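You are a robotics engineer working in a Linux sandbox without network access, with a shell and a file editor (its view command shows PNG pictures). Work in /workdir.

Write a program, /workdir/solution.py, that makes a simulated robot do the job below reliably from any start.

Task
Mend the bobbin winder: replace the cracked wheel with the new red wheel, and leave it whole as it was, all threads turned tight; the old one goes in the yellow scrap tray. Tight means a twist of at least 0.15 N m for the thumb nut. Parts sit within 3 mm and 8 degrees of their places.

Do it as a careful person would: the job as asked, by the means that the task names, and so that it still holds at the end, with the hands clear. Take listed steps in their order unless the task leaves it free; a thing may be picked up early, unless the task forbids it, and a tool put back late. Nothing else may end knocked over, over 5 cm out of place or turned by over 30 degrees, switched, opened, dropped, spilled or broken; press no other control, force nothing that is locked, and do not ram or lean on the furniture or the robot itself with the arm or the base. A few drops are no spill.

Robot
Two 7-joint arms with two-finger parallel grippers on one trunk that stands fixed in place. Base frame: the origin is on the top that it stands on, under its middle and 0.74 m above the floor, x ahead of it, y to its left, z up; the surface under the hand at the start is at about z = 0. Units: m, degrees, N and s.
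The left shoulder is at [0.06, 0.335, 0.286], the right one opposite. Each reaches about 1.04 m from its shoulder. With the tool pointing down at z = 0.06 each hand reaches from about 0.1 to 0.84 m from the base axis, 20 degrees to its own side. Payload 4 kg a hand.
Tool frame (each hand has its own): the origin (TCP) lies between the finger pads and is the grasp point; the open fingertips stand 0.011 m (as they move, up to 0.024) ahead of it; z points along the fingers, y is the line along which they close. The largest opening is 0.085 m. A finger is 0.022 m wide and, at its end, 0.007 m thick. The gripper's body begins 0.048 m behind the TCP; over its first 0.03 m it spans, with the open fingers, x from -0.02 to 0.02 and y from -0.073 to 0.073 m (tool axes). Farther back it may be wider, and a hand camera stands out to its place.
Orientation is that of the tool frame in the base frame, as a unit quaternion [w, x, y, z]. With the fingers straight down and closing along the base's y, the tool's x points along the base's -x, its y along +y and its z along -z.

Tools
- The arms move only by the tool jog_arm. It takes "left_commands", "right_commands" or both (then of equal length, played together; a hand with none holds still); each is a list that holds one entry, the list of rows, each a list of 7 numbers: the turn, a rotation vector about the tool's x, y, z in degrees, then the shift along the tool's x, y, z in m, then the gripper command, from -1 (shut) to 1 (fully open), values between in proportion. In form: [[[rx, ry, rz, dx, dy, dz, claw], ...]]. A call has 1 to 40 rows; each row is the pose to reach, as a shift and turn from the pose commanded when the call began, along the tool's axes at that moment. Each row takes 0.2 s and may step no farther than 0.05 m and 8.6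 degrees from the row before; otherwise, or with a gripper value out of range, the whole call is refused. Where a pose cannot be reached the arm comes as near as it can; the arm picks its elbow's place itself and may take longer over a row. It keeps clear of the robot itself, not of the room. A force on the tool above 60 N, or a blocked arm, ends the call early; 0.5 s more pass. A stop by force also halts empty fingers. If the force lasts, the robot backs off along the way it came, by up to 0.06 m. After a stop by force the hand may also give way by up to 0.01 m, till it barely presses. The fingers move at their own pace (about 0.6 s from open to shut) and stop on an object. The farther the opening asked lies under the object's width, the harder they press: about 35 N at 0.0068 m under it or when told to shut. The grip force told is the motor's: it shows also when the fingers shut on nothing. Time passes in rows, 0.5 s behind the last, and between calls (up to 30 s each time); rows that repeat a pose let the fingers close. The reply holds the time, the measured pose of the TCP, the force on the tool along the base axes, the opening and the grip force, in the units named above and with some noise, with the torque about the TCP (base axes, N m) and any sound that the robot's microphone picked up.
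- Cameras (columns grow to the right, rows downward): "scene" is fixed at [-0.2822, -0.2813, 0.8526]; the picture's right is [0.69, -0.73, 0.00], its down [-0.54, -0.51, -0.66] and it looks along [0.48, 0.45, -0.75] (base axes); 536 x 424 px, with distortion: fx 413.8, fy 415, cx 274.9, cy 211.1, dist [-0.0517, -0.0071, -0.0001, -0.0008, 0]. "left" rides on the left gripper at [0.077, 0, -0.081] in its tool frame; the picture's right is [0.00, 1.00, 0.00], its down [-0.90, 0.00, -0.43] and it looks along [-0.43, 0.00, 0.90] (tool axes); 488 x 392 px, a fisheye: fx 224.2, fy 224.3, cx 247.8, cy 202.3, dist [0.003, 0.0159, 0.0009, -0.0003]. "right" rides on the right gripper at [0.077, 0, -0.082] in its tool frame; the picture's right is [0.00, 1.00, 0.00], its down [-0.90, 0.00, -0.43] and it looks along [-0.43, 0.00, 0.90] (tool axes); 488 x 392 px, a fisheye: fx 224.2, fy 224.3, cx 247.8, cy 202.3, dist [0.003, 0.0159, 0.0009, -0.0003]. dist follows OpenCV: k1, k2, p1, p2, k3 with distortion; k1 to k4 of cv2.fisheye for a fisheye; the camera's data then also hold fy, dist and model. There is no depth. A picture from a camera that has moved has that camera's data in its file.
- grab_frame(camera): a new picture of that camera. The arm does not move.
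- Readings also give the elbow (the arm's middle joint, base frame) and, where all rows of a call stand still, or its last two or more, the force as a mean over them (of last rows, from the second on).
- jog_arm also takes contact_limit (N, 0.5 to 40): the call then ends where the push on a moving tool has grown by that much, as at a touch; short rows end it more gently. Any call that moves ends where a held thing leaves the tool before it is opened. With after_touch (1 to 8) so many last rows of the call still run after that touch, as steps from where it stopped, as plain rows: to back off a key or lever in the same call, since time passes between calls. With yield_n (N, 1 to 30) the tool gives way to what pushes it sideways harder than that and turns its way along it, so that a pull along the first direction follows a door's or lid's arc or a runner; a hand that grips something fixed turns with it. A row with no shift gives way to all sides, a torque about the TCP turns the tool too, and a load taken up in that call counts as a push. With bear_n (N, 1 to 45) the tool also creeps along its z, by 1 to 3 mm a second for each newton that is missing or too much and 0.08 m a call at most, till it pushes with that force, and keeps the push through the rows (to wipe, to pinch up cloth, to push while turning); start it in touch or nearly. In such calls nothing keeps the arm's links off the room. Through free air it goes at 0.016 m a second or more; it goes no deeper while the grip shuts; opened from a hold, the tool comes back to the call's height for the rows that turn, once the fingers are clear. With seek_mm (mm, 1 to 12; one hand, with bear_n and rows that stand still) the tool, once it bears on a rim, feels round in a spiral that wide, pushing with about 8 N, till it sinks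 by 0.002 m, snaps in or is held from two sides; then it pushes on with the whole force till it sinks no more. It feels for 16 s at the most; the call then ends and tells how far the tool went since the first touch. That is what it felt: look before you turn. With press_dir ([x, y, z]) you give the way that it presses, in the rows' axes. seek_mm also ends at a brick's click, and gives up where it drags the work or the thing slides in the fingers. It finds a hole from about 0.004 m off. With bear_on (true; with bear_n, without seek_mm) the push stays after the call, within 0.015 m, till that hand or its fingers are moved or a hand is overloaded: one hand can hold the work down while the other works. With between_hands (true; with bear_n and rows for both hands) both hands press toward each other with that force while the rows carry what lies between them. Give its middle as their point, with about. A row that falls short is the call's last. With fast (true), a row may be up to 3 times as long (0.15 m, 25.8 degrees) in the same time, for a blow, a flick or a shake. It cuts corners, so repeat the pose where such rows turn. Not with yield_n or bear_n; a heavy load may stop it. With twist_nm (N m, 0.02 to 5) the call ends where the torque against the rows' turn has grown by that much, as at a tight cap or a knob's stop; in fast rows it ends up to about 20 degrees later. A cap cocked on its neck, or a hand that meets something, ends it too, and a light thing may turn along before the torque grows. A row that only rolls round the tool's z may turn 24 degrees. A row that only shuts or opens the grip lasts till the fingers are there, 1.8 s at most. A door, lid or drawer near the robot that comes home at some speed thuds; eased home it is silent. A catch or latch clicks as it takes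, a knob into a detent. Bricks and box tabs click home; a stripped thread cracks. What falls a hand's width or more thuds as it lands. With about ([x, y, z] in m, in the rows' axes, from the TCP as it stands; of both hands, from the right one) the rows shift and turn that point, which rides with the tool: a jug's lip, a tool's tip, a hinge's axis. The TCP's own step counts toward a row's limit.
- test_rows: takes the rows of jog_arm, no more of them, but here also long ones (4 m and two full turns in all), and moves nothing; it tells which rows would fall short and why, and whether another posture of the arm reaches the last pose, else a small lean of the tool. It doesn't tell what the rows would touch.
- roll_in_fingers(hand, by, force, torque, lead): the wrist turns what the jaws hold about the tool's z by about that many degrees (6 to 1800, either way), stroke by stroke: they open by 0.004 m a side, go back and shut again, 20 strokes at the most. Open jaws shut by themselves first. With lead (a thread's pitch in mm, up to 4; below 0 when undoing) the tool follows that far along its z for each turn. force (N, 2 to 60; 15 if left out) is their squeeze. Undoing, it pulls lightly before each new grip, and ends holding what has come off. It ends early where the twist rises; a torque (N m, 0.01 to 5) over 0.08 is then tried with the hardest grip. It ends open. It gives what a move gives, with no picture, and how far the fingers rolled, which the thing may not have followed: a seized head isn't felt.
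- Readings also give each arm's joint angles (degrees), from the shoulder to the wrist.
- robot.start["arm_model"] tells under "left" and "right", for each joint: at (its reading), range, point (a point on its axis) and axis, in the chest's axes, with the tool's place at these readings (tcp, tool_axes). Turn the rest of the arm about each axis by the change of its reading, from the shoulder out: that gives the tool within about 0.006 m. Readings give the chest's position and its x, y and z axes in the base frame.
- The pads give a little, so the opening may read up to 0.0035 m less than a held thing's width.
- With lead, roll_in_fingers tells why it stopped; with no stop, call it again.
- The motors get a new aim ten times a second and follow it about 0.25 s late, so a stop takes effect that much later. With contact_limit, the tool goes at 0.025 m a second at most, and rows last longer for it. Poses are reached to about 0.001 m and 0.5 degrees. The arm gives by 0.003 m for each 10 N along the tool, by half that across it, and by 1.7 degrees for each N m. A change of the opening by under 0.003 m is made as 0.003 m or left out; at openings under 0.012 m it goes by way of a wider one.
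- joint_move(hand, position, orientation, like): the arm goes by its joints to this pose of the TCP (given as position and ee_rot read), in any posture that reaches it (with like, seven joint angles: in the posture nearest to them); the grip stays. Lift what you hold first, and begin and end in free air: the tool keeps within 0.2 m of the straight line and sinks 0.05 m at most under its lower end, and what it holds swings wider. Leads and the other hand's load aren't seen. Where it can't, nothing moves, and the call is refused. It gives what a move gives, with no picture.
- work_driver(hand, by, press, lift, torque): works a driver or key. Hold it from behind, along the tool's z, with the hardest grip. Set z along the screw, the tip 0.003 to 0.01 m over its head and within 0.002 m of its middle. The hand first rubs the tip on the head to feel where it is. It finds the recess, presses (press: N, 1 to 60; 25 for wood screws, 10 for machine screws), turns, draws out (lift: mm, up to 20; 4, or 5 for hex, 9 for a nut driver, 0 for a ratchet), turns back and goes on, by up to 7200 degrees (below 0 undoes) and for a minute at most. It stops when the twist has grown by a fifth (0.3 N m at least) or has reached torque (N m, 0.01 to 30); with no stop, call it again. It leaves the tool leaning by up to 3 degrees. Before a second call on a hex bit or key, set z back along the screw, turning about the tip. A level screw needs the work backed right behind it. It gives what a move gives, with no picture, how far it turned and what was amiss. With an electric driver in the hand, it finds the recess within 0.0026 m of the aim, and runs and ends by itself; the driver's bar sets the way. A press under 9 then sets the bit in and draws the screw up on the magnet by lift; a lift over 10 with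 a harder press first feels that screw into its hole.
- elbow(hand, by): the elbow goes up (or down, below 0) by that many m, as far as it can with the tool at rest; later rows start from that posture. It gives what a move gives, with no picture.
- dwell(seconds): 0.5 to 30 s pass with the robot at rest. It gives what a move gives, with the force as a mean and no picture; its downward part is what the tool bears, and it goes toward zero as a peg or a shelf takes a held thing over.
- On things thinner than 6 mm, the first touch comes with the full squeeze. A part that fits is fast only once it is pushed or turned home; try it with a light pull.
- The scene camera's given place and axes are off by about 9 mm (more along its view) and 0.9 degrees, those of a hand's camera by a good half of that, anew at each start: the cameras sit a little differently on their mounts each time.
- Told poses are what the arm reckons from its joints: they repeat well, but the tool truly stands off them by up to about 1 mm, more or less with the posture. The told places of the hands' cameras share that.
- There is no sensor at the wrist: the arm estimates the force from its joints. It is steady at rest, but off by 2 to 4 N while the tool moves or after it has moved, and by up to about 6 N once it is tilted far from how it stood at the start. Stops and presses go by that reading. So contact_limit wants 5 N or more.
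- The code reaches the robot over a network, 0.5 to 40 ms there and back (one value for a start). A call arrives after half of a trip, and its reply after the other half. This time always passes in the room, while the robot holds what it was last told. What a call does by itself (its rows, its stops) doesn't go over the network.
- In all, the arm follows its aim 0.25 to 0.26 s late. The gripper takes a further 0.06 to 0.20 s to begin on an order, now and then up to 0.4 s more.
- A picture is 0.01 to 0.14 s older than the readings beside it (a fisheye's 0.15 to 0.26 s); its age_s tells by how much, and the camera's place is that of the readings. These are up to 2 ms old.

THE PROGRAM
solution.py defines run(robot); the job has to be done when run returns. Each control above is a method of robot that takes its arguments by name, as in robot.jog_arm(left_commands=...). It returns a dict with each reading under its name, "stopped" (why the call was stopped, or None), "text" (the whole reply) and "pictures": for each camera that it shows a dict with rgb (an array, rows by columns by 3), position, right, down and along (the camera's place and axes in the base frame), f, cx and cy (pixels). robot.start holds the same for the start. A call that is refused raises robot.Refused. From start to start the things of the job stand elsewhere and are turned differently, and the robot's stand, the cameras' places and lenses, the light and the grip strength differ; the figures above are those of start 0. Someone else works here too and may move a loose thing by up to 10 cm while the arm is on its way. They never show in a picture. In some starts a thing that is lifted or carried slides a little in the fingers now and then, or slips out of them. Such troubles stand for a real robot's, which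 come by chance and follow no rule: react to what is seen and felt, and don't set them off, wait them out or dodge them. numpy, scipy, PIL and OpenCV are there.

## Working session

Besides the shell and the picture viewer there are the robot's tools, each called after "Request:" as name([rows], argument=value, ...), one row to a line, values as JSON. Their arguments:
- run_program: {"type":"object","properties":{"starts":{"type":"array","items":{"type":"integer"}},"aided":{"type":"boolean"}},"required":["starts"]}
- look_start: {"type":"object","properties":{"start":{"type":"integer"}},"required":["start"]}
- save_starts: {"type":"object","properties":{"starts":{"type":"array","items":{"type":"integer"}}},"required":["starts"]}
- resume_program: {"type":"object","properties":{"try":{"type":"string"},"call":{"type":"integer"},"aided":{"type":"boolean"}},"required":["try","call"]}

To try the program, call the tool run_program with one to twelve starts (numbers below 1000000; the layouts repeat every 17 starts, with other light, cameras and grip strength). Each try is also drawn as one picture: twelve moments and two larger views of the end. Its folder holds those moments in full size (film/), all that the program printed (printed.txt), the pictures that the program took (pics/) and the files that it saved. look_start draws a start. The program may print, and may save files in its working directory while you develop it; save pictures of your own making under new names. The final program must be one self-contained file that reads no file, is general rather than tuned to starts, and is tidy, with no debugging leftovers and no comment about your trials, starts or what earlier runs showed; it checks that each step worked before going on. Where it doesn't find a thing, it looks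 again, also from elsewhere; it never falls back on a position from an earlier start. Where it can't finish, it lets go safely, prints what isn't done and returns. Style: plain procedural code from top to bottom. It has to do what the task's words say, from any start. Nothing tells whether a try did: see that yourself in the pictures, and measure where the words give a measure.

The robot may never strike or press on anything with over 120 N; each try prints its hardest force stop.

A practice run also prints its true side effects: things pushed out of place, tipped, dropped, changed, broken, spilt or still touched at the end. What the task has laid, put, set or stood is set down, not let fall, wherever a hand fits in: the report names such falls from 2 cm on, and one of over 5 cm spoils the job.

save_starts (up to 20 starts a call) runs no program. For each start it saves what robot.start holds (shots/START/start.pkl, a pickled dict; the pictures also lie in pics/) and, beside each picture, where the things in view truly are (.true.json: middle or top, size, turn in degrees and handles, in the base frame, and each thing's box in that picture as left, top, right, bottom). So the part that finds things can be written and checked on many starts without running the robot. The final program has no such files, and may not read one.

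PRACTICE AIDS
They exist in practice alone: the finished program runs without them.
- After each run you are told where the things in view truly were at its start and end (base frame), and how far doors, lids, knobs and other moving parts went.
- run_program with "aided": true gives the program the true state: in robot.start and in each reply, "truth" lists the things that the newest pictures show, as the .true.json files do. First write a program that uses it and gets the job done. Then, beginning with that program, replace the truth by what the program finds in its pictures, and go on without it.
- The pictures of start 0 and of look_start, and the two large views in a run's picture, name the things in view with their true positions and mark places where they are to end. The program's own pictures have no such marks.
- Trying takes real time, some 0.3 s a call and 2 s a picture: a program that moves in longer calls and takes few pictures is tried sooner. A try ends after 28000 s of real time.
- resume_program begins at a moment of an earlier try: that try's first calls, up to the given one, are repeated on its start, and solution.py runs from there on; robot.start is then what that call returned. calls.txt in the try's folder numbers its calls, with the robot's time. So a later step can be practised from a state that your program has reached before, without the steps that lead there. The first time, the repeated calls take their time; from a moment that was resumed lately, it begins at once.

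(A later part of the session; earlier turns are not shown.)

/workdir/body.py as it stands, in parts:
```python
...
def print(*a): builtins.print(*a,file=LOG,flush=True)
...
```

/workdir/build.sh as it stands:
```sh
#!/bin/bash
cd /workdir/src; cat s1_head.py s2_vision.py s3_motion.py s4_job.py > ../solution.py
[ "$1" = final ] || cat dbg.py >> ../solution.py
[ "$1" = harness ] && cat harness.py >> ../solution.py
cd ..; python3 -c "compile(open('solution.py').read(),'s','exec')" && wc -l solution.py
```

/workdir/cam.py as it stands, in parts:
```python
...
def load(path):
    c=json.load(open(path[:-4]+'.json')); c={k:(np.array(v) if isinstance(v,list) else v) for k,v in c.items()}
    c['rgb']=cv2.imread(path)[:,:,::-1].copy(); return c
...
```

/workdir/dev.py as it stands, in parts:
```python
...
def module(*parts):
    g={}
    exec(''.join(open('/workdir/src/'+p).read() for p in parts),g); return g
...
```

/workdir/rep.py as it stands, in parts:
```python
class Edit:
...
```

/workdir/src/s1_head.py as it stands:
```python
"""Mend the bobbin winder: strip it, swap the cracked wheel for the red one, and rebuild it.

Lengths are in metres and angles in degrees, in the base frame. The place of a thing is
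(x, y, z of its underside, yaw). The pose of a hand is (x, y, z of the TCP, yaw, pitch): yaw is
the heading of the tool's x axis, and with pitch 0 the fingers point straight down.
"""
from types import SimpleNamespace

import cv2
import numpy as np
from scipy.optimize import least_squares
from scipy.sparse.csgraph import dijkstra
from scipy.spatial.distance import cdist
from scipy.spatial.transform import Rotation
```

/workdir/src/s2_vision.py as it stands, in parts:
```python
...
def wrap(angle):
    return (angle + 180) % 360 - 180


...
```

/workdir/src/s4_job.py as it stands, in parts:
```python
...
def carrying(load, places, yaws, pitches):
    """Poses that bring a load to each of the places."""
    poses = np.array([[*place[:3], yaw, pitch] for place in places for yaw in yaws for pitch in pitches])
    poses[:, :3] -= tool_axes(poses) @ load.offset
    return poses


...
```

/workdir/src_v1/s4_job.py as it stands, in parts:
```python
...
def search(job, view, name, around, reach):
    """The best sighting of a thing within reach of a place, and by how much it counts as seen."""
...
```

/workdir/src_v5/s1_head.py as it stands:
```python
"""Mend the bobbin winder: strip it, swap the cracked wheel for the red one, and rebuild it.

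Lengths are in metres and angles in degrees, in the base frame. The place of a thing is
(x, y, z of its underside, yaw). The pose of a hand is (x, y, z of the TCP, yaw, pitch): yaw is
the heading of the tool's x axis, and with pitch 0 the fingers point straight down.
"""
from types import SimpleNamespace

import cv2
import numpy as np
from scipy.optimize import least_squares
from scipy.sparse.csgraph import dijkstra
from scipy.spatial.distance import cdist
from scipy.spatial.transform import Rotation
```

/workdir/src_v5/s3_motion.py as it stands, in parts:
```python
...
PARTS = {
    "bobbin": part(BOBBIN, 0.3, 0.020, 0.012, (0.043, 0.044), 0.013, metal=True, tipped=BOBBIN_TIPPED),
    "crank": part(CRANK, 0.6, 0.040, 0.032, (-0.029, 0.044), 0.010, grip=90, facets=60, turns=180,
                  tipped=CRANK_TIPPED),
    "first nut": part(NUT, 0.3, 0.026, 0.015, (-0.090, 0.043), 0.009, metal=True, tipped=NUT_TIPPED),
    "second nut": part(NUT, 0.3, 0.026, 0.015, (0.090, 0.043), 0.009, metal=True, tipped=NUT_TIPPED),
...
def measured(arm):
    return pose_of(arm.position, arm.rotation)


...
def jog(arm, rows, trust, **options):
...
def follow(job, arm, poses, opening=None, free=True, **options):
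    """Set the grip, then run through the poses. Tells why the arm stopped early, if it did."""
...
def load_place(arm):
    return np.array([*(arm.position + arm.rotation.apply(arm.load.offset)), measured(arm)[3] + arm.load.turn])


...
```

Request:
run_program(starts=[204,205,206,207,208,209,210,211,212,213,214,215])

```text
start 204: the program ran to its end; ended at 847 s after 411 calls; force stops 0; side effects: none; picture: runs/020_start204/film.png
truly, at the start (base frame, m): drive wheel middle [0.185, 0.188, 0.034], turned -90.0 degrees; winding spindle middle [0.185, 0.116, 0.035], turned -90.0 degrees; red wheel middle [0.1, 0.186, 0.006], turned -117.0 degrees; winder cover middle [0.185, 0.159, 0.039], turned -90.0 degrees; crank wheel middle [0.185, 0.188, 0.06], turned -90.0 degrees; orange bobbin middle [0.185, 0.116, 0.05], turned -90.0 degrees; thumb nut middle [0.185, 0.249, 0.05], turned -90.0 degrees; thumb nut middle [0.185, 0.069, 0.05], turned -90.0 degrees; cracked wheel middle [0.185, 0.143, 0.02], turned -90.0 degrees; winder scrap top [0.145, -0.15, 0.004], turned -90.0 degrees; leaflet middle [0.5, 0.103, 0.133], turned -87.0 degrees; yellow scrap tray middle [0.145, -0.15, 0.013], turned -90.0 degrees
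truly, at the end (base frame, m): drive wheel middle [0.185, 0.188, 0.034], turned -90.0 degrees; winding spindle middle [0.185, 0.116, 0.035], turned -89.0 degrees; red wheel middle [0.185, 0.143, 0.02], turned -72.0 degrees; winder cover middle [0.186, 0.159, 0.038], turned -90.0 degrees; crank wheel middle [0.185, 0.188, 0.06], turned -89.0 degrees; orange bobbin middle [0.185, 0.116, 0.05], turned -76.0 degrees; thumb nut middle [0.185, 0.249, 0.05], turned -35.0 degrees; thumb nut middle [0.185, 0.069, 0.05], turned -27.0 degrees; cracked wheel middle [0.145, -0.139, 0.01], turned -135.0 degrees; winder scrap top [0.145, -0.15, 0.004], turned -90.0 degrees; leaflet middle [0.5, 0.103, 0.133], turned -87.0 degrees
The winder is mended and the cracked wheel is in the tray.

start 205: the program ran to its end; ended at 866 s after 398 calls; force stops 0; side effects: none; picture: runs/020_start205/film.png
truly, at the start (base frame, m): drive wheel middle [0.21, -0.231, 0.034], turned -45.0 degrees; red wheel middle [0.001, -0.168, 0.006], turned -28.0 degrees; winder cover middle [0.23, -0.252, 0.039], turned -45.0 degrees; crank wheel middle [0.21, -0.231, 0.06], turned -45.0 degrees; orange bobbin middle [0.261, -0.282, 0.05], turned -45.0 degrees; thumb nut middle [0.167, -0.188, 0.05], turned -45.0 degrees; thumb nut middle [0.294, -0.315, 0.05], turned -45.0 degrees; cracked wheel middle [0.242, -0.263, 0.02], turned -45.0 degrees; winder scrap top [0.421, -0.499, 0.004], turned -45.0 degrees; leaflet middle [0.413, -0.079, 0.133], turned -33.0 degrees; yellow scrap tray middle [0.421, -0.499, 0.013], turned -45.0 degrees
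truly, at the end (base frame, m): drive wheel middle [0.21, -0.231, 0.034], turned -45.0 degrees; winding spindle middle [0.261, -0.282, 0.035], turned -45.0 degrees; red wheel middle [0.242, -0.263, 0.02], turned 32.0 degrees; winder cover middle [0.23, -0.252, 0.038], turned -45.0 degrees; crank wheel middle [0.21, -0.231, 0.06], turned -45.0 degrees; orange bobbin middle [0.261, -0.282, 0.05], turned -45.0 degrees; thumb nut middle [0.167, -0.188, 0.05], turned 15.0 degrees; thumb nut middle [0.294, -0.315, 0.05], turned 14.0 degrees; cracked wheel middle [0.418, -0.495, 0.01], turned -30.0 degrees; winder scrap top [0.421, -0.499, 0.004], turned -45.0 degrees; leaflet middle [0.413, -0.079, 0.133], turned -33.0 degrees; yellow scrap tray middle [0.421, -0.499, 0.013], turned -45.0 degrees
The winder is mended and the cracked wheel is in the tray.

start 206: the program ran to its end; ended at 876 s after 413 calls; force stops 0; side effects: none; picture: runs/020_start206/film.png
truly, at the start (base frame, m): drive wheel middle [0.21, -0.231, 0.034], turned -45.0 degrees; red wheel middle [0.073, -0.126, 0.006], turned 15.0 degrees; winder cover middle [0.231, -0.252, 0.039], turned -45.0 degrees; crank wheel middle [0.21, -0.231, 0.06], turned -45.0 degrees; orange bobbin middle [0.261, -0.282, 0.05], turned -45.0 degrees; thumb nut middle [0.167, -0.188, 0.05], turned -45.0 degrees; thumb nut middle [0.294, -0.315, 0.05], turned -45.0 degrees; cracked wheel middle [0.242, -0.263, 0.02], turned -45.0 degrees; winder scrap top [0.367, -0.378, 0.004], turned 32.0 degrees; leaflet middle [0.371, -0.116, 0.133], turned -45.0 degrees; yellow scrap tray middle [0.367, -0.378, 0.013], turned 32.0 degrees
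truly, at the end (base frame, m): drive wheel middle [0.21, -0.231, 0.034], turned -45.0 degrees; winding spindle middle [0.261, -0.282, 0.035], turned -45.0 degrees; red wheel middle [0.242, -0.263, 0.02], turned 105.0 degrees; winder cover middle [0.231, -0.252, 0.038], turned -45.0 degrees; crank wheel middle [0.21, -0.231, 0.06], turned -54.0 degrees; orange bobbin middle [0.261, -0.282, 0.05], turned -45.0 degrees; thumb nut middle [0.167, -0.188, 0.05], turned 121.0 degrees; thumb nut middle [0.294, -0.315, 0.05], turned 20.0 degrees; cracked wheel middle [0.369, -0.375, 0.01], turned -59.0 degrees; winder scrap top [0.367, -0.378, 0.004], turned 32.0 degrees; leaflet middle [0.371, -0.116, 0.133], turned -45.0 degrees; yellow scrap tray middle [0.367, -0.378, 0.013], turned 32.0 degrees
The winder is mended and the cracked wheel is in the tray.

start 207: the program ran to its end; ended at 839 s after 386 calls; force stops 0; side effects: none; picture: runs/020_start207/film.png
truly, at the start (base frame, m): drive wheel middle [0.185, 0.188, 0.034], turned -90.0 degrees; winding spindle middle [0.185, 0.116, 0.035], turned -90.0 degrees; red wheel middle [0.003, 0.21, 0.006], turned 159.0 degrees; winder cover middle [0.185, 0.159, 0.039], turned -90.0 degrees; crank wheel middle [0.185, 0.188, 0.06], turned -90.0 degrees; orange bobbin middle [0.185, 0.116, 0.05], turned -90.0 degrees; thumb nut middle [0.185, 0.249, 0.05], turned -90.0 degrees; thumb nut middle [0.185, 0.069, 0.05], turned -90.0 degrees; cracked wheel middle [0.185, 0.143, 0.02], turned -90.0 degrees; winder scrap top [0.145, -0.15, 0.004], turned -90.0 degrees; leaflet middle [0.478, 0.202, 0.133], turned -80.0 degrees
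truly, at the end (base frame, m): drive wheel middle [0.185, 0.188, 0.034], turned -90.0 degrees; winding spindle middle [0.185, 0.116, 0.035], turned -90.0 degrees; red wheel middle [0.185, 0.143, 0.02], turned 129.0 degrees; winder cover middle [0.184, 0.159, 0.038], turned -90.0 degrees; crank wheel middle [0.185, 0.188, 0.06], turned -92.0 degrees; orange bobbin middle [0.185, 0.117, 0.05], turned -75.0 degrees; thumb nut middle [0.185, 0.249, 0.05], turned -42.0 degrees; thumb nut middle [0.185, 0.069, 0.05], turned -1.0 degrees; cracked wheel middle [0.148, -0.141, 0.01], turned -136.0 degrees; winder scrap top [0.145, -0.15, 0.004], turned -90.0 degrees; leaflet middle [0.478, 0.202, 0.133], turned -80.0 degrees
The winder is mended and the cracked wheel is in the tray.

start 208: the program ran to its end; ended at 851 s after 379 calls; force stops 0; side effects: none; picture: runs/020_start208/film.png
truly, at the start (base frame, m): drive wheel middle [0.21, -0.231, 0.034], turned -45.0 degrees; winding spindle middle [0.261, -0.282, 0.035], turned -45.0 degrees; red wheel middle [0.302, -0.199, 0.006], turned -90.0 degrees; winder cover middle [0.23, -0.252, 0.039], turned -45.0 degrees; crank wheel middle [0.21, -0.231, 0.06], turned -45.0 degrees; orange bobbin middle [0.261, -0.282, 0.05], turned -45.0 degrees; thumb nut middle [0.167, -0.188, 0.05], turned -45.0 degrees; thumb nut middle [0.294, -0.315, 0.05], turned -45.0 degrees; cracked wheel middle [0.242, -0.263, 0.02], turned -45.0 degrees; winder scrap top [0.205, -0.373, 0.004], turned -129.0 degrees; leaflet middle [0.456, -0.109, 0.133], turned -46.0 degrees; yellow scrap tray middle [0.205, -0.373, 0.013], turned -129.0 degrees
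truly, at the end (base frame, m): drive wheel middle [0.21, -0.231, 0.034], turned -45.0 degrees; red wheel middle [0.242, -0.263, 0.02], turned -45.0 degrees; winder cover middle [0.23, -0.251, 0.038], turned -45.0 degrees; crank wheel middle [0.21, -0.231, 0.06], turned -45.0 degrees; orange bobbin middle [0.261, -0.282, 0.05], turned -30.0 degrees; thumb nut middle [0.167, -0.188, 0.05], turned 23.0 degrees; thumb nut middle [0.294, -0.315, 0.05], turned 32.0 degrees; cracked wheel middle [0.193, -0.361, 0.01], turned -45.0 degrees; winder scrap top [0.205, -0.374, 0.004], turned -129.0 degrees; leaflet middle [0.456, -0.109, 0.133], turned -46.0 degrees
The winder is mended and the cracked wheel is in the tray.

start 209: the program ran to its end; ended at 866 s after 402 calls; force stops 0; side effects: none; picture: runs/020_start209/film.png
truly, at the start (base frame, m): drive wheel middle [0.21, -0.231, 0.034], turned -45.0 degrees; red wheel middle [0.061, -0.168, 0.006], turned 33.0 degrees; winder cover middle [0.23, -0.252, 0.039], turned -45.0 degrees; crank wheel middle [0.21, -0.231, 0.06], turned -45.0 degrees; orange bobbin middle [0.261, -0.282, 0.05], turned -45.0 degrees; thumb nut middle [0.167, -0.188, 0.05], turned -45.0 degrees; thumb nut middle [0.294, -0.315, 0.05], turned -45.0 degrees; cracked wheel middle [0.242, -0.263, 0.02], turned -45.0 degrees; winder scrap top [0.386, -0.348, 0.004], turned 81.0 degrees; leaflet middle [0.414, -0.051, 0.133], turned -41.0 degrees; yellow scrap tray middle [0.386, -0.348, 0.013], turned 81.0 degrees
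truly, at the end (base frame, m): drive wheel middle [0.21, -0.231, 0.034], turned -45.0 degrees; winding spindle middle [0.261, -0.282, 0.035], turned -45.0 degrees; red wheel middle [0.242, -0.263, 0.02], turned 35.0 degrees; winder cover middle [0.231, -0.252, 0.038], turned -45.0 degrees; crank wheel middle [0.21, -0.231, 0.06], turned -46.0 degrees; orange bobbin middle [0.261, -0.282, 0.05], turned -45.0 degrees; thumb nut middle [0.167, -0.188, 0.05], turned 62.0 degrees; thumb nut middle [0.294, -0.315, 0.05], turned 21.0 degrees; cracked wheel middle [0.385, -0.334, 0.01], turned -61.0 degrees; winder scrap top [0.386, -0.348, 0.004], turned 81.0 degrees; leaflet middle [0.414, -0.051, 0.133], turned -41.0 degrees
The winder is mended and the cracked wheel is in the tray.

start 210: the program ran to its end; ended at 880 s after 399 calls; force stops 0; side effects: none; picture: runs/020_start210/film.png
truly, at the start (base frame, m): drive wheel middle [0.21, -0.231, 0.034], turned -45.0 degrees; red wheel middle [0.263, -0.176, 0.006], turned -139.0 degrees; winder cover middle [0.23, -0.252, 0.039], turned -45.0 degrees; crank wheel middle [0.21, -0.231, 0.06], turned -45.0 degrees; orange bobbin middle [0.261, -0.282, 0.05], turned -45.0 degrees; thumb nut middle [0.167, -0.188, 0.05], turned -45.0 degrees; thumb nut middle [0.294, -0.315, 0.05], turned -45.0 degrees; cracked wheel middle [0.242, -0.263, 0.02], turned -45.0 degrees; winder scrap top [0.421, -0.499, 0.004], turned -45.0 degrees; leaflet middle [0.352, -0.044, 0.133], turned -48.0 degrees; yellow scrap tray middle [0.421, -0.499, 0.013], turned -45.0 degrees
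truly, at the end (base frame, m): drive wheel middle [0.21, -0.231, 0.034], turned -46.0 degrees; winding spindle middle [0.261, -0.282, 0.035], turned -45.0 degrees; red wheel middle [0.242, -0.263, 0.02], turned -63.0 degrees; winder cover middle [0.231, -0.252, 0.038], turned -45.0 degrees; crank wheel middle [0.211, -0.231, 0.06], turned -46.0 degrees; orange bobbin middle [0.261, -0.282, 0.05], turned -44.0 degrees; thumb nut middle [0.167, -0.188, 0.05], turned 39.0 degrees; thumb nut middle [0.294, -0.315, 0.05], turned 24.0 degrees; cracked wheel middle [0.425, -0.494, 0.01], turned -91.0 degrees; winder scrap top [0.421, -0.499, 0.004], turned -45.0 degrees; leaflet middle [0.352, -0.044, 0.133], turned -48.0 degrees; yellow scrap tray middle [0.421, -0.499, 0.013], turned -45.0 degrees
The winder is mended and the cracked wheel is in the tray.

start 211: the program ran to its end; ended at 862 s after 418 calls; force stops 0; side effects: none; picture: runs/020_start211/film.png
truly, at the start (base frame, m): drive wheel middle [0.21, -0.231, 0.034], turned -45.0 degrees; red wheel middle [0.089, -0.113, 0.006], turned -41.0 degrees; winder cover middle [0.23, -0.252, 0.039], turned -45.0 degrees; crank wheel middle [0.21, -0.231, 0.06], turned -45.0 degrees; orange bobbin middle [0.261, -0.282, 0.05], turned -45.0 degrees; thumb nut middle [0.167, -0.188, 0.05], turned -45.0 degrees; thumb nut middle [0.294, -0.315, 0.05], turned -45.0 degrees; cracked wheel middle [0.242, -0.263, 0.02], turned -45.0 degrees; winder scrap top [0.421, -0.499, 0.004], turned -45.0 degrees; leaflet middle [0.365, 0.015, 0.133], turned -62.0 degrees; yellow scrap tray middle [0.421, -0.499, 0.013], turned -45.0 degrees
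truly, at the end (base frame, m): drive wheel middle [0.21, -0.231, 0.034], turned -45.0 degrees; winding spindle middle [0.261, -0.282, 0.035], turned -45.0 degrees; red wheel middle [0.242, -0.263, 0.02], turned 35.0 degrees; winder cover middle [0.231, -0.253, 0.038], turned -45.0 degrees; crank wheel middle [0.21, -0.231, 0.06], turned -44.0 degrees; orange bobbin middle [0.261, -0.283, 0.05], turned -45.0 degrees; thumb nut middle [0.167, -0.188, 0.05], turned 55.0 degrees; thumb nut middle [0.294, -0.315, 0.05], turned 126.0 degrees; cracked wheel middle [0.419, -0.496, 0.01], turned 15.0 degrees; winder scrap top [0.421, -0.499, 0.004], turned -45.0 degrees; leaflet middle [0.365, 0.015, 0.133], turned -62.0 degrees; yellow scrap tray middle [0.421, -0.499, 0.013], turned -45.0 degrees
The winder is mended and the cracked wheel is in the tray.

start 212: the program ran to its end; ended at 926 s after 447 calls; force stops 0; side effects: none; picture: runs/020_start212/film.png
truly, at the start (base frame, m): drive wheel middle [0.21, -0.231, 0.034], turned -45.0 degrees; red wheel middle [0.146, -0.084, 0.006], turned -178.0 degrees; winder cover middle [0.23, -0.252, 0.039], turned -45.0 degrees; crank wheel middle [0.21, -0.231, 0.06], turned -45.0 degrees; orange bobbin middle [0.261, -0.282, 0.05], turned -45.0 degrees; thumb nut middle [0.167, -0.188, 0.05], turned -45.0 degrees; thumb nut middle [0.294, -0.315, 0.05], turned -45.0 degrees; cracked wheel middle [0.242, -0.263, 0.02], turned -45.0 degrees; winder scrap top [0.421, -0.499, 0.004], turned -45.0 degrees; yellow scrap tray middle [0.421, -0.499, 0.013], turned -45.0 degrees; leaflet middle [0.447, -0.082, 0.133], turned -36.0 degrees
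truly, at the end (base frame, m): drive wheel middle [0.21, -0.231, 0.034], turned -47.0 degrees; red wheel middle [0.242, -0.263, 0.02], turned -178.0 degrees; winder cover middle [0.231, -0.252, 0.038], turned -45.0 degrees; crank wheel middle [0.21, -0.232, 0.06], turned -45.0 degrees; orange bobbin middle [0.26, -0.281, 0.05], turned -45.0 degrees; thumb nut middle [0.167, -0.188, 0.05], turned 15.0 degrees; thumb nut middle [0.294, -0.315, 0.05], turned 21.0 degrees; cracked wheel middle [0.416, -0.493, 0.01], turned 92.0 degrees; winder scrap top [0.421, -0.499, 0.004], turned -45.0 degrees; leaflet middle [0.447, -0.082, 0.133], turned -36.0 degrees; yellow scrap tray middle [0.421, -0.499, 0.013], turned -45.0 degrees
The winder is mended and the cracked wheel is in the tray.

start 213: the program ran to its end; ended at 918 s after 447 calls; force stops 0; side effects: none; picture: runs/020_start213/film.png
truly, at the start (base frame, m): drive wheel middle [0.21, -0.231, 0.034], turned -45.0 degrees; red wheel middle [0.246, -0.123, 0.006], turned -38.0 degrees; winder cover middle [0.23, -0.252, 0.039], turned -45.0 degrees; crank wheel middle [0.21, -0.231, 0.06], turned -45.0 degrees; orange bobbin middle [0.261, -0.282, 0.05], turned -45.0 degrees; thumb nut middle [0.167, -0.188, 0.05], turned -45.0 degrees; thumb nut middle [0.294, -0.315, 0.05], turned -45.0 degrees; cracked wheel middle [0.242, -0.263, 0.02], turned -45.0 degrees; winder scrap top [0.421, -0.499, 0.004], turned -45.0 degrees; yellow scrap tray middle [0.421, -0.499, 0.013], turned -45.0 degrees; leaflet middle [0.526, -0.128, 0.133], turned -38.0 degrees
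truly, at the end (base frame, m): drive wheel middle [0.21, -0.231, 0.034], turned -44.0 degrees; red wheel middle [0.242, -0.263, 0.02], turned 88.0 degrees; winder cover middle [0.23, -0.252, 0.038], turned -45.0 degrees; crank wheel middle [0.209, -0.231, 0.06], turned -43.0 degrees; orange bobbin middle [0.261, -0.282, 0.05], turned -30.0 degrees; thumb nut middle [0.167, -0.188, 0.05], turned 82.0 degrees; thumb nut middle [0.294, -0.315, 0.05], turned 60.0 degrees; cracked wheel middle [0.419, -0.494, 0.01], turned 0.0 degrees; winder scrap top [0.421, -0.499, 0.004], turned -45.0 degrees; leaflet middle [0.526, -0.128, 0.133], turned -38.0 degrees; yellow scrap tray middle [0.421, -0.499, 0.013], turned -45.0 degrees
The winder is mended and the cracked wheel is in the tray.

start 214: the program ran to its end; ended at 805 s after 373 calls; force stops 0; side effects: none; picture: runs/020_start214/film.png
truly, at the start (base frame, m): drive wheel middle [0.185, 0.088, 0.034], turned -90.0 degrees; winding spindle middle [0.185, 0.016, 0.035], turned -90.0 degrees; red wheel middle [0.029, 0.205, 0.006], turned -111.0 degrees; winder cover middle [0.185, 0.059, 0.039], turned -90.0 degrees; crank wheel middle [0.185, 0.088, 0.06], turned -90.0 degrees; orange bobbin middle [0.185, 0.016, 0.05], turned -90.0 degrees; thumb nut middle [0.185, 0.149, 0.05], turned -90.0 degrees; thumb nut middle [0.185, -0.031, 0.05], turned -90.0 degrees; cracked wheel middle [0.185, 0.043, 0.02], turned -90.0 degrees; winder scrap top [0.233, -0.113, 0.004], turned 50.0 degrees; leaflet middle [0.477, -0.052, 0.133], turned -97.0 degrees; yellow scrap tray middle [0.233, -0.113, 0.013], turned 50.0 degrees
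truly, at the end (base frame, m): drive wheel middle [0.185, 0.088, 0.034], turned -90.0 degrees; winding spindle middle [0.185, 0.016, 0.035], turned -90.0 degrees; red wheel middle [0.185, 0.043, 0.02], turned -155.0 degrees; winder cover middle [0.185, 0.059, 0.038], turned -91.0 degrees; crank wheel middle [0.185, 0.088, 0.06], turned -92.0 degrees; orange bobbin middle [0.185, 0.016, 0.05], turned -90.0 degrees; thumb nut middle [0.185, 0.149, 0.05], turned -1.0 degrees; thumb nut middle [0.185, -0.031, 0.05], turned -23.0 degrees; cracked wheel middle [0.24, -0.115, 0.01], turned -75.0 degrees; winder scrap top [0.233, -0.113, 0.004], turned 50.0 degrees; leaflet middle [0.477, -0.052, 0.133], turned -97.0 degrees; yellow scrap tray middle [0.233, -0.113, 0.013], turned 50.0 degrees
The winder is mended and the cracked wheel is in the tray.

start 215: the program ran to its end; ended at 898 s after 434 calls; force stops 0; side effects: none; picture: runs/020_start215/film.png
truly, at the start (base frame, m): drive wheel middle [0.21, -0.231, 0.034], turned -45.0 degrees; winding spindle middle [0.261, -0.282, 0.035], turned -45.0 degrees; red wheel middle [0.172, -0.412, 0.006], turned 58.0 degrees; winder cover middle [0.231, -0.252, 0.039], turned -45.0 degrees; crank wheel middle [0.21, -0.231, 0.06], turned -45.0 degrees; orange bobbin middle [0.261, -0.282, 0.05], turned -45.0 degrees; thumb nut middle [0.167, -0.188, 0.05], turned -45.0 degrees; thumb nut middle [0.294, -0.315, 0.05], turned -45.0 degrees; cracked wheel middle [0.242, -0.263, 0.02], turned -45.0 degrees; winder scrap top [0.421, -0.499, 0.004], turned -45.0 degrees; yellow scrap tray middle [0.421, -0.499, 0.013], turned -45.0 degrees; leaflet middle [0.328, -0.098, 0.133], turned -36.0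 degrees
truly, at the end (base frame, m): drive wheel middle [0.21, -0.231, 0.034], turned -47.0 degrees; red wheel middle [0.242, -0.263, 0.02], turned 103.0 degrees; winder cover middle [0.231, -0.253, 0.038], turned -45.0 degrees; crank wheel middle [0.21, -0.231, 0.06], turned -47.0 degrees; orange bobbin middle [0.261, -0.282, 0.05], turned -45.0 degrees; thumb nut middle [0.167, -0.188, 0.05], turned 125.0 degrees; thumb nut middle [0.294, -0.315, 0.05], turned 12.0 degrees; cracked wheel middle [0.419, -0.494, 0.01], turned -61.0 degrees; winder scrap top [0.421, -0.499, 0.004], turned -45.0 degrees; leaflet middle [0.328, -0.098, 0.133], turned -36.0 degrees; yellow scrap tray middle [0.421, -0.499, 0.013], turned -45.0 degrees
The winder is mended and the cracked wheel is in the tray.
```

```bash
cd /workdir; python3 - <<'EOF'
import glob,re
for f in sorted(glob.glob('runs/01[0-9]_*/log.txt')):
    hand=None;w=None
    for l in open(f,errors='ignore'):
        m=re.search(r"#\d+ [lr] jog.*?\[([-\d., ]+)\] w (\S+)",l)
        if m: hand=float(m.group(1).split(',')[3]); w=m.group(2)
        m=re.search(r"check_hold crank .*\] (\S+) -> .*\] (\S+) TRUE.* yaw (\S+) tilt (\d+)",l)
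        if m:
            t=float(m.group(3))-hand; W=lambda a:(a+180)%360-180
            print(f[5:-8],'w',w,'true off facet %.1f'%((t-30+30)%60-30),'hold err %.1f'%W(float(m.group(1))-t),'picture err %.1f'%W(float(m.group(2))-t))
EOF
```

```text
010_start1 w 0.0405 true off facet 0.0 hold err -0.2 picture err 4.0
010_start11 w 0.0403 true off facet -0.5 hold err 0.7 picture err 2.4
010_start2 w 0.0405 true off facet 0.0 hold err 0.2 picture err 0.7
010_start3 w 0.0406 true off facet -0.5 hold err 0.6 picture err 5.0
010_start3 w 0.0406 true off facet -0.1 hold err 2.6 picture err 0.5
011_start1 w 0.0405 true off facet 0.0 hold err -0.3 picture err 0.7
011_start10 w 0.0404 true off facet -0.2 hold err 0.3 picture err 0.3
011_start10 w 0.0404 true off facet -0.1 hold err 3.2 picture err -5.3
011_start11 w 0.0403 true off facet 0.3 hold err -0.4 picture err -0.4
011_start14 w 0.0403 true off facet 0.2 hold err 0.2 picture err -1.3
011_start14 w 0.0403 true off facet 0.6 hold err 2.5 picture err 0.2
011_start16 w 0.0405 true off facet 0.2 hold err -0.2 picture err -0.9
011_start2 w 0.0405 true off facet 0.3 hold err -0.4 picture err -0.2
011_start4 w 0.0403 true off facet 0.6 hold err -0.4 picture err 2.7
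011_start4 w 0.0403 true off facet -0.2 hold err -0.5 picture err 1.3
011_start5 w 0.0403 true off facet 0.0 hold err -0.1 picture err 0.6
011_start6 w 0.0403 true off facet 0.2 hold err -0.3 picture err 2.4
011_start7 w 0.0404 true off facet -0.7 hold err 0.7 picture err 3.4
011_start8 w 0.0403 true off facet -0.2 hold err 0.3 picture err 4.6
012_start0 w 0.0409 true off facet -0.8 hold err 4.9 picture err -1.9
012_start11 w 0.0403 true off facet 0.0 hold err 5.6 picture err 1.5
012_start16 w 0.0405 true off facet -0.4 hold err -5.0 picture err 0.6
012_start8 w 0.0403 true off facet -0.3 hold err 6.7 picture err 4.6
013_start18 w 0.0408 true off facet 0.3 hold err 1.3 picture err 0.8
013_start19 w 0.0405 true off facet 0.0 hold err 0.7 picture err 1.0
013_start20 w 0.0404 true off facet -0.6 hold err 4.0 picture err 1.5
013_start21 w 0.0403 true off facet -0.4 hold err -6.1 picture err -2.1
013_start23 w 0.0403 true off facet 0.1 hold err 5.0 picture err -4.1
013_start24 w 0.0403 true off facet 0.2 hold err -2.9 picture err 1.6
013_start27 w 0.0408 true off facet -0.7 hold err 2.6 picture err -3.5
013_start29 w 0.0405 true off facet -0.7 hold err 4.5 picture err 1.0
013_start30 w 0.0404 true off facet 0.3 hold err -5.1 picture err 1.5
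013_start31 w 0.0408 true off facet -0.7 hold err -1.8 picture err -4.0
013_start32 w 0.0403 true off facet 0.9 hold err -1.4 picture err 1.4
019_start100 w 0.0404 true off facet 0.3 hold err -2.0 picture err -0.6
019_start79 w 0.0405 true off facet -0.3 hold err -7.1 picture err -0.6
019_start84 w 0.0403 true off facet -0.1 hold err -3.2 picture err -3.9
019_start86 w 0.0432 true off facet -8.2 hold err 7.8 picture err 1.0
019_start87 w 0.0403 true off facet 0.5 hold err -1.3 picture err -2.7
019_start88 w 0.0405 true off facet -0.4 hold err 4.3 picture err 1.4
019_start89 w 0.0405 true off facet 0.2 hold err -0.1 picture err -0.4
019_start90 w 0.0409 true off facet -0.7 hold err 5.7 picture err -0.2
019_start92 w 0.0403 true off facet -0.1 hold err -6.3 picture err -0.1
019_start95 w 0.0405 true off facet -0.1 hold err 3.0 picture err 1.2
019_start97 w 0.0405 true off facet -0.5 hold err 4.2 picture err 0.8
019_start98 w 0.0404 true off facet -0.3 hold err 4.6 picture err 2.5
```

View /workdir/runs/020_start206/film.png

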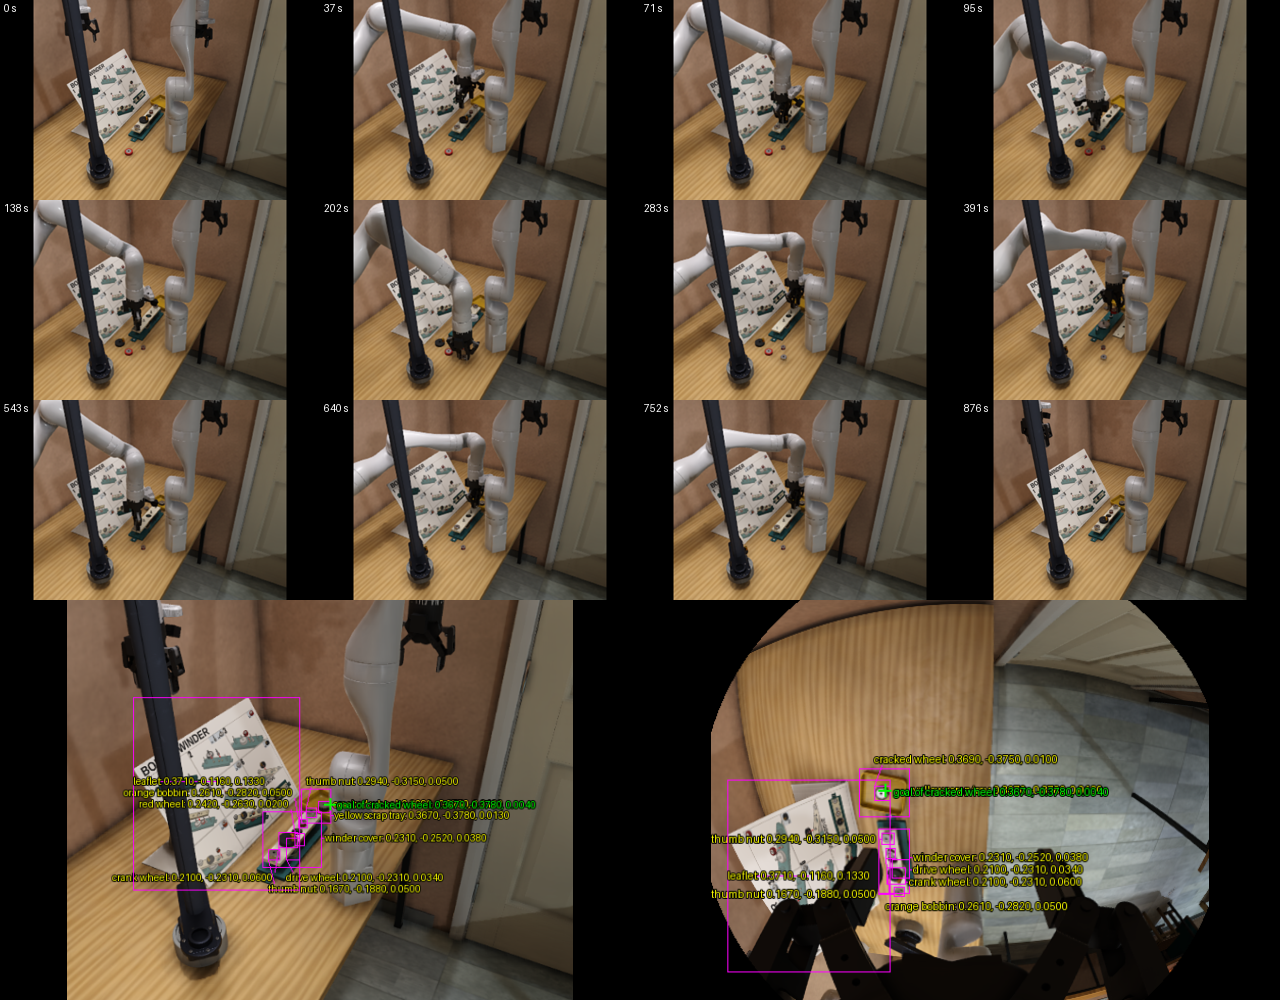

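```bash
cd /workdir; cat > /tmp/e.py <<'EOF'
from rep import Edit
e=Edit('s4_job.py')
e('''def check_hold(arm):
    """Measure in a picture where the load sits between the fingers."""''','''def flat_on_jaws(thing, turn):
    """The nearest turn at which a part's flats lie against the fingers."""
    return thing.grip + thing.facets * round((turn - thing.grip) / thing.facets)


def crank_turn(seen, opening):
    """The crank's rim is six-sided, so the opening tells its skew, and a picture only which way."""
    flat, widened = flat_on_jaws(PARTS["crank"], seen), opening / CRANK_IN_JAWS
    skew = 30 - np.degrees(np.arccos(min(1, widened * np.cos(np.radians(30)))))
    return flat + np.sign(seen - flat) * max(0, skew)


def check_hold(arm):
    """Measure in a picture where the load sits between the fingers."""''')
e('''        load.offset, load.turn = place[:3] * [1, -1, -1], place[3]
''','''        load.offset = place[:3] * [1, -1, -1]
        load.turn = crank_turn(place[3], arm.width) if load.name == "crank" else place[3]
''')
e('''    turn = wrap(place[3] - measured(arm)[3])
    heaped''','''    turn = flat_on_jaws(thing, wrap(place[3] - measured(arm)[3]))
    heaped''')
e('''    arm.load = SimpleNamespace(
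        name=name, offset=arm.rotation.inv().apply(point - arm.position) * [1, 0, 1], pitch=pitch,
        turn=180 * round(turn / 180) if thing.length else turn, askew=askew, droop=droop)
''','''    offset = arm.rotation.inv().apply(point - arm.position) * [1, 0, 1]
    arm.load = SimpleNamespace(name=name, offset=offset, turn=turn, pitch=pitch, askew=askew, droop=droop)
''')
e('''        follow(job, arm, carrying(arm.load, [load_place(arm)], yaw + twist * np.linspace(0.8, 0, 5), [0]), free=False)
''','''        back_and_centred = yaw + twist * np.array([*np.linspace(0.8, -0.4, 7), -0.2, 0])
        follow(job, arm, carrying(arm.load, [load_place(arm)], back_and_centred, [0]), free=False)
''')
e=Edit('s3_motion.py')
e('TRAY_FLOOR = 0.004\n','CRANK_IN_JAWS = 0.0406\nTRAY_FLOOR = 0.004\n')
EOF
PYTHONPATH=. python3 /tmp/e.py; python3 - <<'EOF'
from dev import module
g=module('s1_head.py','s2_vision.py','s3_motion.py','s4_job.py')
for s,w in ((99,.0403),(81,.0409),(-157,.0432),(95,.0432),(90,.047)): print(s,w,g['crank_turn'](s,w))
print([g['flat_on_jaws'](g['PARTS']['cover'],t) for t in (2,-3,178,-179)])
EOF
./build.sh; python3 fake.py 0 2 16:2 | cut -c1-80; grep -n "load.turn\|job.turns" src/s*.py | cut -c1-150
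```

```text
99 0.0403 90
81 0.0409 89.2583713732087
-157 0.0432 -157.14417687518835
95 0.0432 97.14417687518836
90 0.047 90.0
[0, 0, 180, -180]
1561 solution.py
0 0 OK t 622 cpu 3/7 pics 19 gap (0.0022, 'scrap', [0.147, -0.136, 0.029, 45.0, 
2 0 OK t 642 cpu 2/6 pics 19 gap (0.0018, 'scrap', [0.364, -0.373, 0.029, -60.0,
16 2 OK t 709 cpu 3/7 pics 25 gap (-0.001, 'put_back', [0.193, -0.027, 0.19, 210
     no route 150 left [ 0.166 -0.188  0.12  19.03   0.   ] [ 0.125  0.078  0.09
     out of reach left [ 0.138  0.039  0.191 36.525  0.   ]
src/s3_motion.py:140:        rim = placed([0.0, 0, -arm.load.droop, arm.load.turn], PARTS[arm.load.name].rim) * [1, -1, -1]
src/s3_motion.py:288:    return np.array([*(arm.position + arm.rotation.apply(arm.load.offset)), measured(arm)[3] + arm.load.turn])
src/s4_job.py:223:    guess = np.array([*(load.offset * [1, -1, -1]), load.turn])
src/s4_job.py:231:        load.turn = crank_turn(place[3], arm.width) if load.name == "crank" else place[3]
src/s4_job.py:272:    yaws = place[3] - (0 if tilt else job.turns[name]) + np.arange(0, 360, facets)
src/s4_job.py:323:        job.turns[name], lift = arm.load.turn, thing.engages + PIN_GAP
src/s4_job.py:405:    poses = np.column_stack([places - [0, 0, 0, load.turn], np.full(len(places), load.pitch)])
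src/s4_job.py:606:        yaws, costs = seat[3] - arm.load.turn + changes, abs(changes) / 10
src/s4_job.py:613:    facing = pose[3] + arm.load.turn
src/s4_job.py:616:        yaw = facing - arm.load.turn if thing.turns else pose[3]
```

Request:
run_program(starts=[206,86,84], aided=true)

```text
start 206: the program ran to its end; ended at 923 s after 472 calls; force stops 0; side effects: none; picture: runs/021_start206/film.png
truly, at the start (base frame, m): drive wheel middle [0.21, -0.231, 0.034], turned -45.0 degrees; red wheel middle [0.073, -0.126, 0.006], turned 15.0 degrees; winder cover middle [0.231, -0.252, 0.039], turned -45.0 degrees; crank wheel middle [0.21, -0.231, 0.06], turned -45.0 degrees; orange bobbin middle [0.261, -0.282, 0.05], turned -45.0 degrees; thumb nut middle [0.167, -0.188, 0.05], turned -45.0 degrees; thumb nut middle [0.294, -0.315, 0.05], turned -45.0 degrees; cracked wheel middle [0.242, -0.263, 0.02], turned -45.0 degrees; winder scrap top [0.367, -0.378, 0.004], turned 32.0 degrees; leaflet middle [0.371, -0.116, 0.133], turned -45.0 degrees; yellow scrap tray middle [0.367, -0.378, 0.013], turned 32.0 degrees
truly, at the end (base frame, m): drive wheel middle [0.21, -0.231, 0.034], turned -45.0 degrees; winding spindle middle [0.261, -0.282, 0.035], turned -45.0 degrees; red wheel middle [0.242, -0.263, 0.02], turned 106.0 degrees; winder cover middle [0.231, -0.252, 0.038], turned -45.0 degrees; crank wheel middle [0.21, -0.232, 0.06], turned -44.0 degrees; orange bobbin middle [0.261, -0.282, 0.05], turned -44.0 degrees; thumb nut middle [0.167, -0.188, 0.05], turned 135.0 degrees; thumb nut middle [0.294, -0.315, 0.05], turned 143.0 degrees; cracked wheel middle [0.366, -0.376, 0.01], turned -61.0 degrees; winder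 scrap top [0.367, -0.378, 0.004], turned 32.0 degrees; leaflet middle [0.371, -0.116, 0.133], turned -45.0 degrees; yellow scrap tray middle [0.367, -0.378, 0.013], turned 32.0 degrees
The winder is mended and the cracked wheel is in the tray.

start 86: the program ran to its end; ended at 833 s after 399 calls; force stops 0; side effects: none; picture: runs/021_start86/film.png
truly, at the start (base frame, m): drive wheel middle [0.21, -0.231, 0.034], turned -45.0 degrees; red wheel middle [0.001, -0.168, 0.006], turned -28.0 degrees; winder cover middle [0.23, -0.252, 0.039], turned -45.0 degrees; crank wheel middle [0.21, -0.231, 0.06], turned -45.0 degrees; orange bobbin middle [0.261, -0.282, 0.05], turned -45.0 degrees; thumb nut middle [0.167, -0.188, 0.05], turned -45.0 degrees; thumb nut middle [0.294, -0.315, 0.05], turned -45.0 degrees; cracked wheel middle [0.242, -0.263, 0.02], turned -45.0 degrees; winder scrap top [0.421, -0.499, 0.004], turned -45.0 degrees; leaflet middle [0.413, -0.079, 0.133], turned -33.0 degrees; yellow scrap tray middle [0.421, -0.499, 0.013], turned -45.0 degrees
truly, at the end (base frame, m): drive wheel middle [0.21, -0.232, 0.034], turned -45.0 degrees; winding spindle middle [0.261, -0.282, 0.035], turned -45.0 degrees; red wheel middle [0.242, -0.263, 0.02], turned -29.0 degrees; winder cover middle [0.231, -0.252, 0.038], turned -45.0 degrees; crank wheel middle [0.21, -0.232, 0.06], turned -45.0 degrees; orange bobbin middle [0.261, -0.282, 0.05], turned -45.0 degrees; thumb nut middle [0.167, -0.188, 0.05], turned 6.0 degrees; thumb nut middle [0.294, -0.315, 0.05], turned 12.0 degrees; cracked wheel middle [0.416, -0.496, 0.01], turned -30.0 degrees; winder scrap top [0.421, -0.499, 0.004], turned -45.0 degrees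; leaflet middle [0.413, -0.079, 0.133], turned -33.0 degrees; yellow scrap tray middle [0.421, -0.499, 0.013], turned -45.0 degrees
The winder is mended and the cracked wheel is in the tray.

start 84: the program ran to its end; ended at 981 s after 469 calls; force stops 0; side effects: none; picture: runs/021_start84/film.png
truly, at the start (base frame, m): drive wheel middle [0.21, -0.231, 0.034], turned -45.0 degrees; winding spindle middle [0.261, -0.282, 0.035], turned -45.0 degrees; red wheel middle [0.065, -0.193, 0.006], turned 80.0 degrees; winder cover middle [0.23, -0.252, 0.039], turned -45.0 degrees; crank wheel middle [0.21, -0.231, 0.06], turned -45.0 degrees; orange bobbin middle [0.261, -0.282, 0.05], turned -45.0 degrees; thumb nut middle [0.167, -0.188, 0.05], turned -45.0 degrees; thumb nut middle [0.294, -0.315, 0.05], turned -45.0 degrees; cracked wheel middle [0.242, -0.263, 0.02], turned -45.0 degrees; winder scrap top [0.311, -0.409, 0.004], turned -171.0 degrees; leaflet middle [0.349, -0.142, 0.133], turned -45.0 degrees; yellow scrap tray middle [0.311, -0.409, 0.013], turned -171.0 degrees
truly, at the end (base frame, m): drive wheel middle [0.21, -0.231, 0.034], turned -45.0 degrees; winding spindle middle [0.261, -0.282, 0.035], turned -44.0 degrees; red wheel middle [0.242, -0.263, 0.02], turned 80.0 degrees; winder cover middle [0.23, -0.252, 0.038], turned -45.0 degrees; crank wheel middle [0.21, -0.232, 0.06], turned -45.0 degrees; orange bobbin middle [0.261, -0.282, 0.05], turned -45.0 degrees; thumb nut middle [0.167, -0.188, 0.05], turned 2.0 degrees; thumb nut middle [0.294, -0.315, 0.05], turned 13.0 degrees; cracked wheel middle [0.307, -0.407, 0.01], turned -75.0 degrees; winder scrap top [0.311, -0.409, 0.004], turned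 -171.0 degrees; leaflet middle [0.349, -0.142, 0.133], turned -45.0 degrees; yellow scrap tray middle [0.311, -0.409, 0.013], turned -171.0 degrees
The winder is mended and the cracked wheel is in the tray.
```

```bash
cd /workdir; for d in runs/021_*; do echo "== $d"; grep -a '!!\|leant\|REFUSED\|Traceback\|check_hold crank' $d/log.txt | cut -c1-150; done; ./build.sh final; awk 'length>120' solution.py; rm -rf src_v5; cp -r src src_v5; md5sum solution.py; head -c 600 runs/020_start212/calls.txt; grep -a -c . runs/020_start212/calls.txt
```

```text
== runs/021_start206
 324.1 !! Setback the second nut slipped out of the fingers in follow
 675.1 !! Setback the second nut was not between the fingers in close_on
 887.7 check_hold crank [-0.   0.  25.2] 90 -> [-1.4  0.7 25.2] 90.0 TRUE [0.21, -0.231] z[0.066, 0.098] yaw -44.0 tilt 0 d=[0.5, 1.3]
== runs/021_start84
 339.4 !! Setback the cover slipped out of the fingers in follow
 945.2 check_hold crank [-0.   0.  25.2] 90 -> [ 0.5  0.2 25.2] 90.0 TRUE [0.209, -0.232] z[0.067, 0.099] yaw -45.0 tilt 0 d=[0.5, 0.9]
== runs/021_start86
 803.2 check_hold crank [ 0.3 -0.  25.2] 90 -> [ 0.   1.3 25.2] 90.0 TRUE [0.209, -0.231] z[0.066, 0.099] yaw -46.0 tilt 0 d=[-0.7, 1.6]
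1471 solution.py
0852bea6f8a17506197649a7f84394ae  solution.py
1 2.3 s jog_arm
2 6.5 s jog_arm
3 7.2 s jog_arm
4 8.3 s jog_arm
5 8.4 s test_rows
6 10.3 s jog_arm
7 10.3 s grab_frame
8 10.4 s test_rows
9 12.1 s jog_arm
10 13.8 s jog_arm
11 13.8 s grab_frame
12 13.9 s test_rows
13 15.8 s jog_arm
14 17.5 s jog_arm
15 17.5 s grab_frame
16 19.9 s test_rows
17 22.2 s jog_arm
18 23.6 s elbow
19 23.6 s grab_frame
20 23.7 s test_rows
21 25.0 s jog_arm
22 25.1 s grab_frame
23 25.1 s test_rows
24 27.1 s jog_arm
25 29.0 s jog_arm
26 29.0 s grab_frame
27 29.1 s test_rows
28 31.0 s jog_arm
29 32.9 s jog_arm
30 33.0 s grab_frame
31 36.5 s test_rows
32 39.1 s jog_arm
33 447
```

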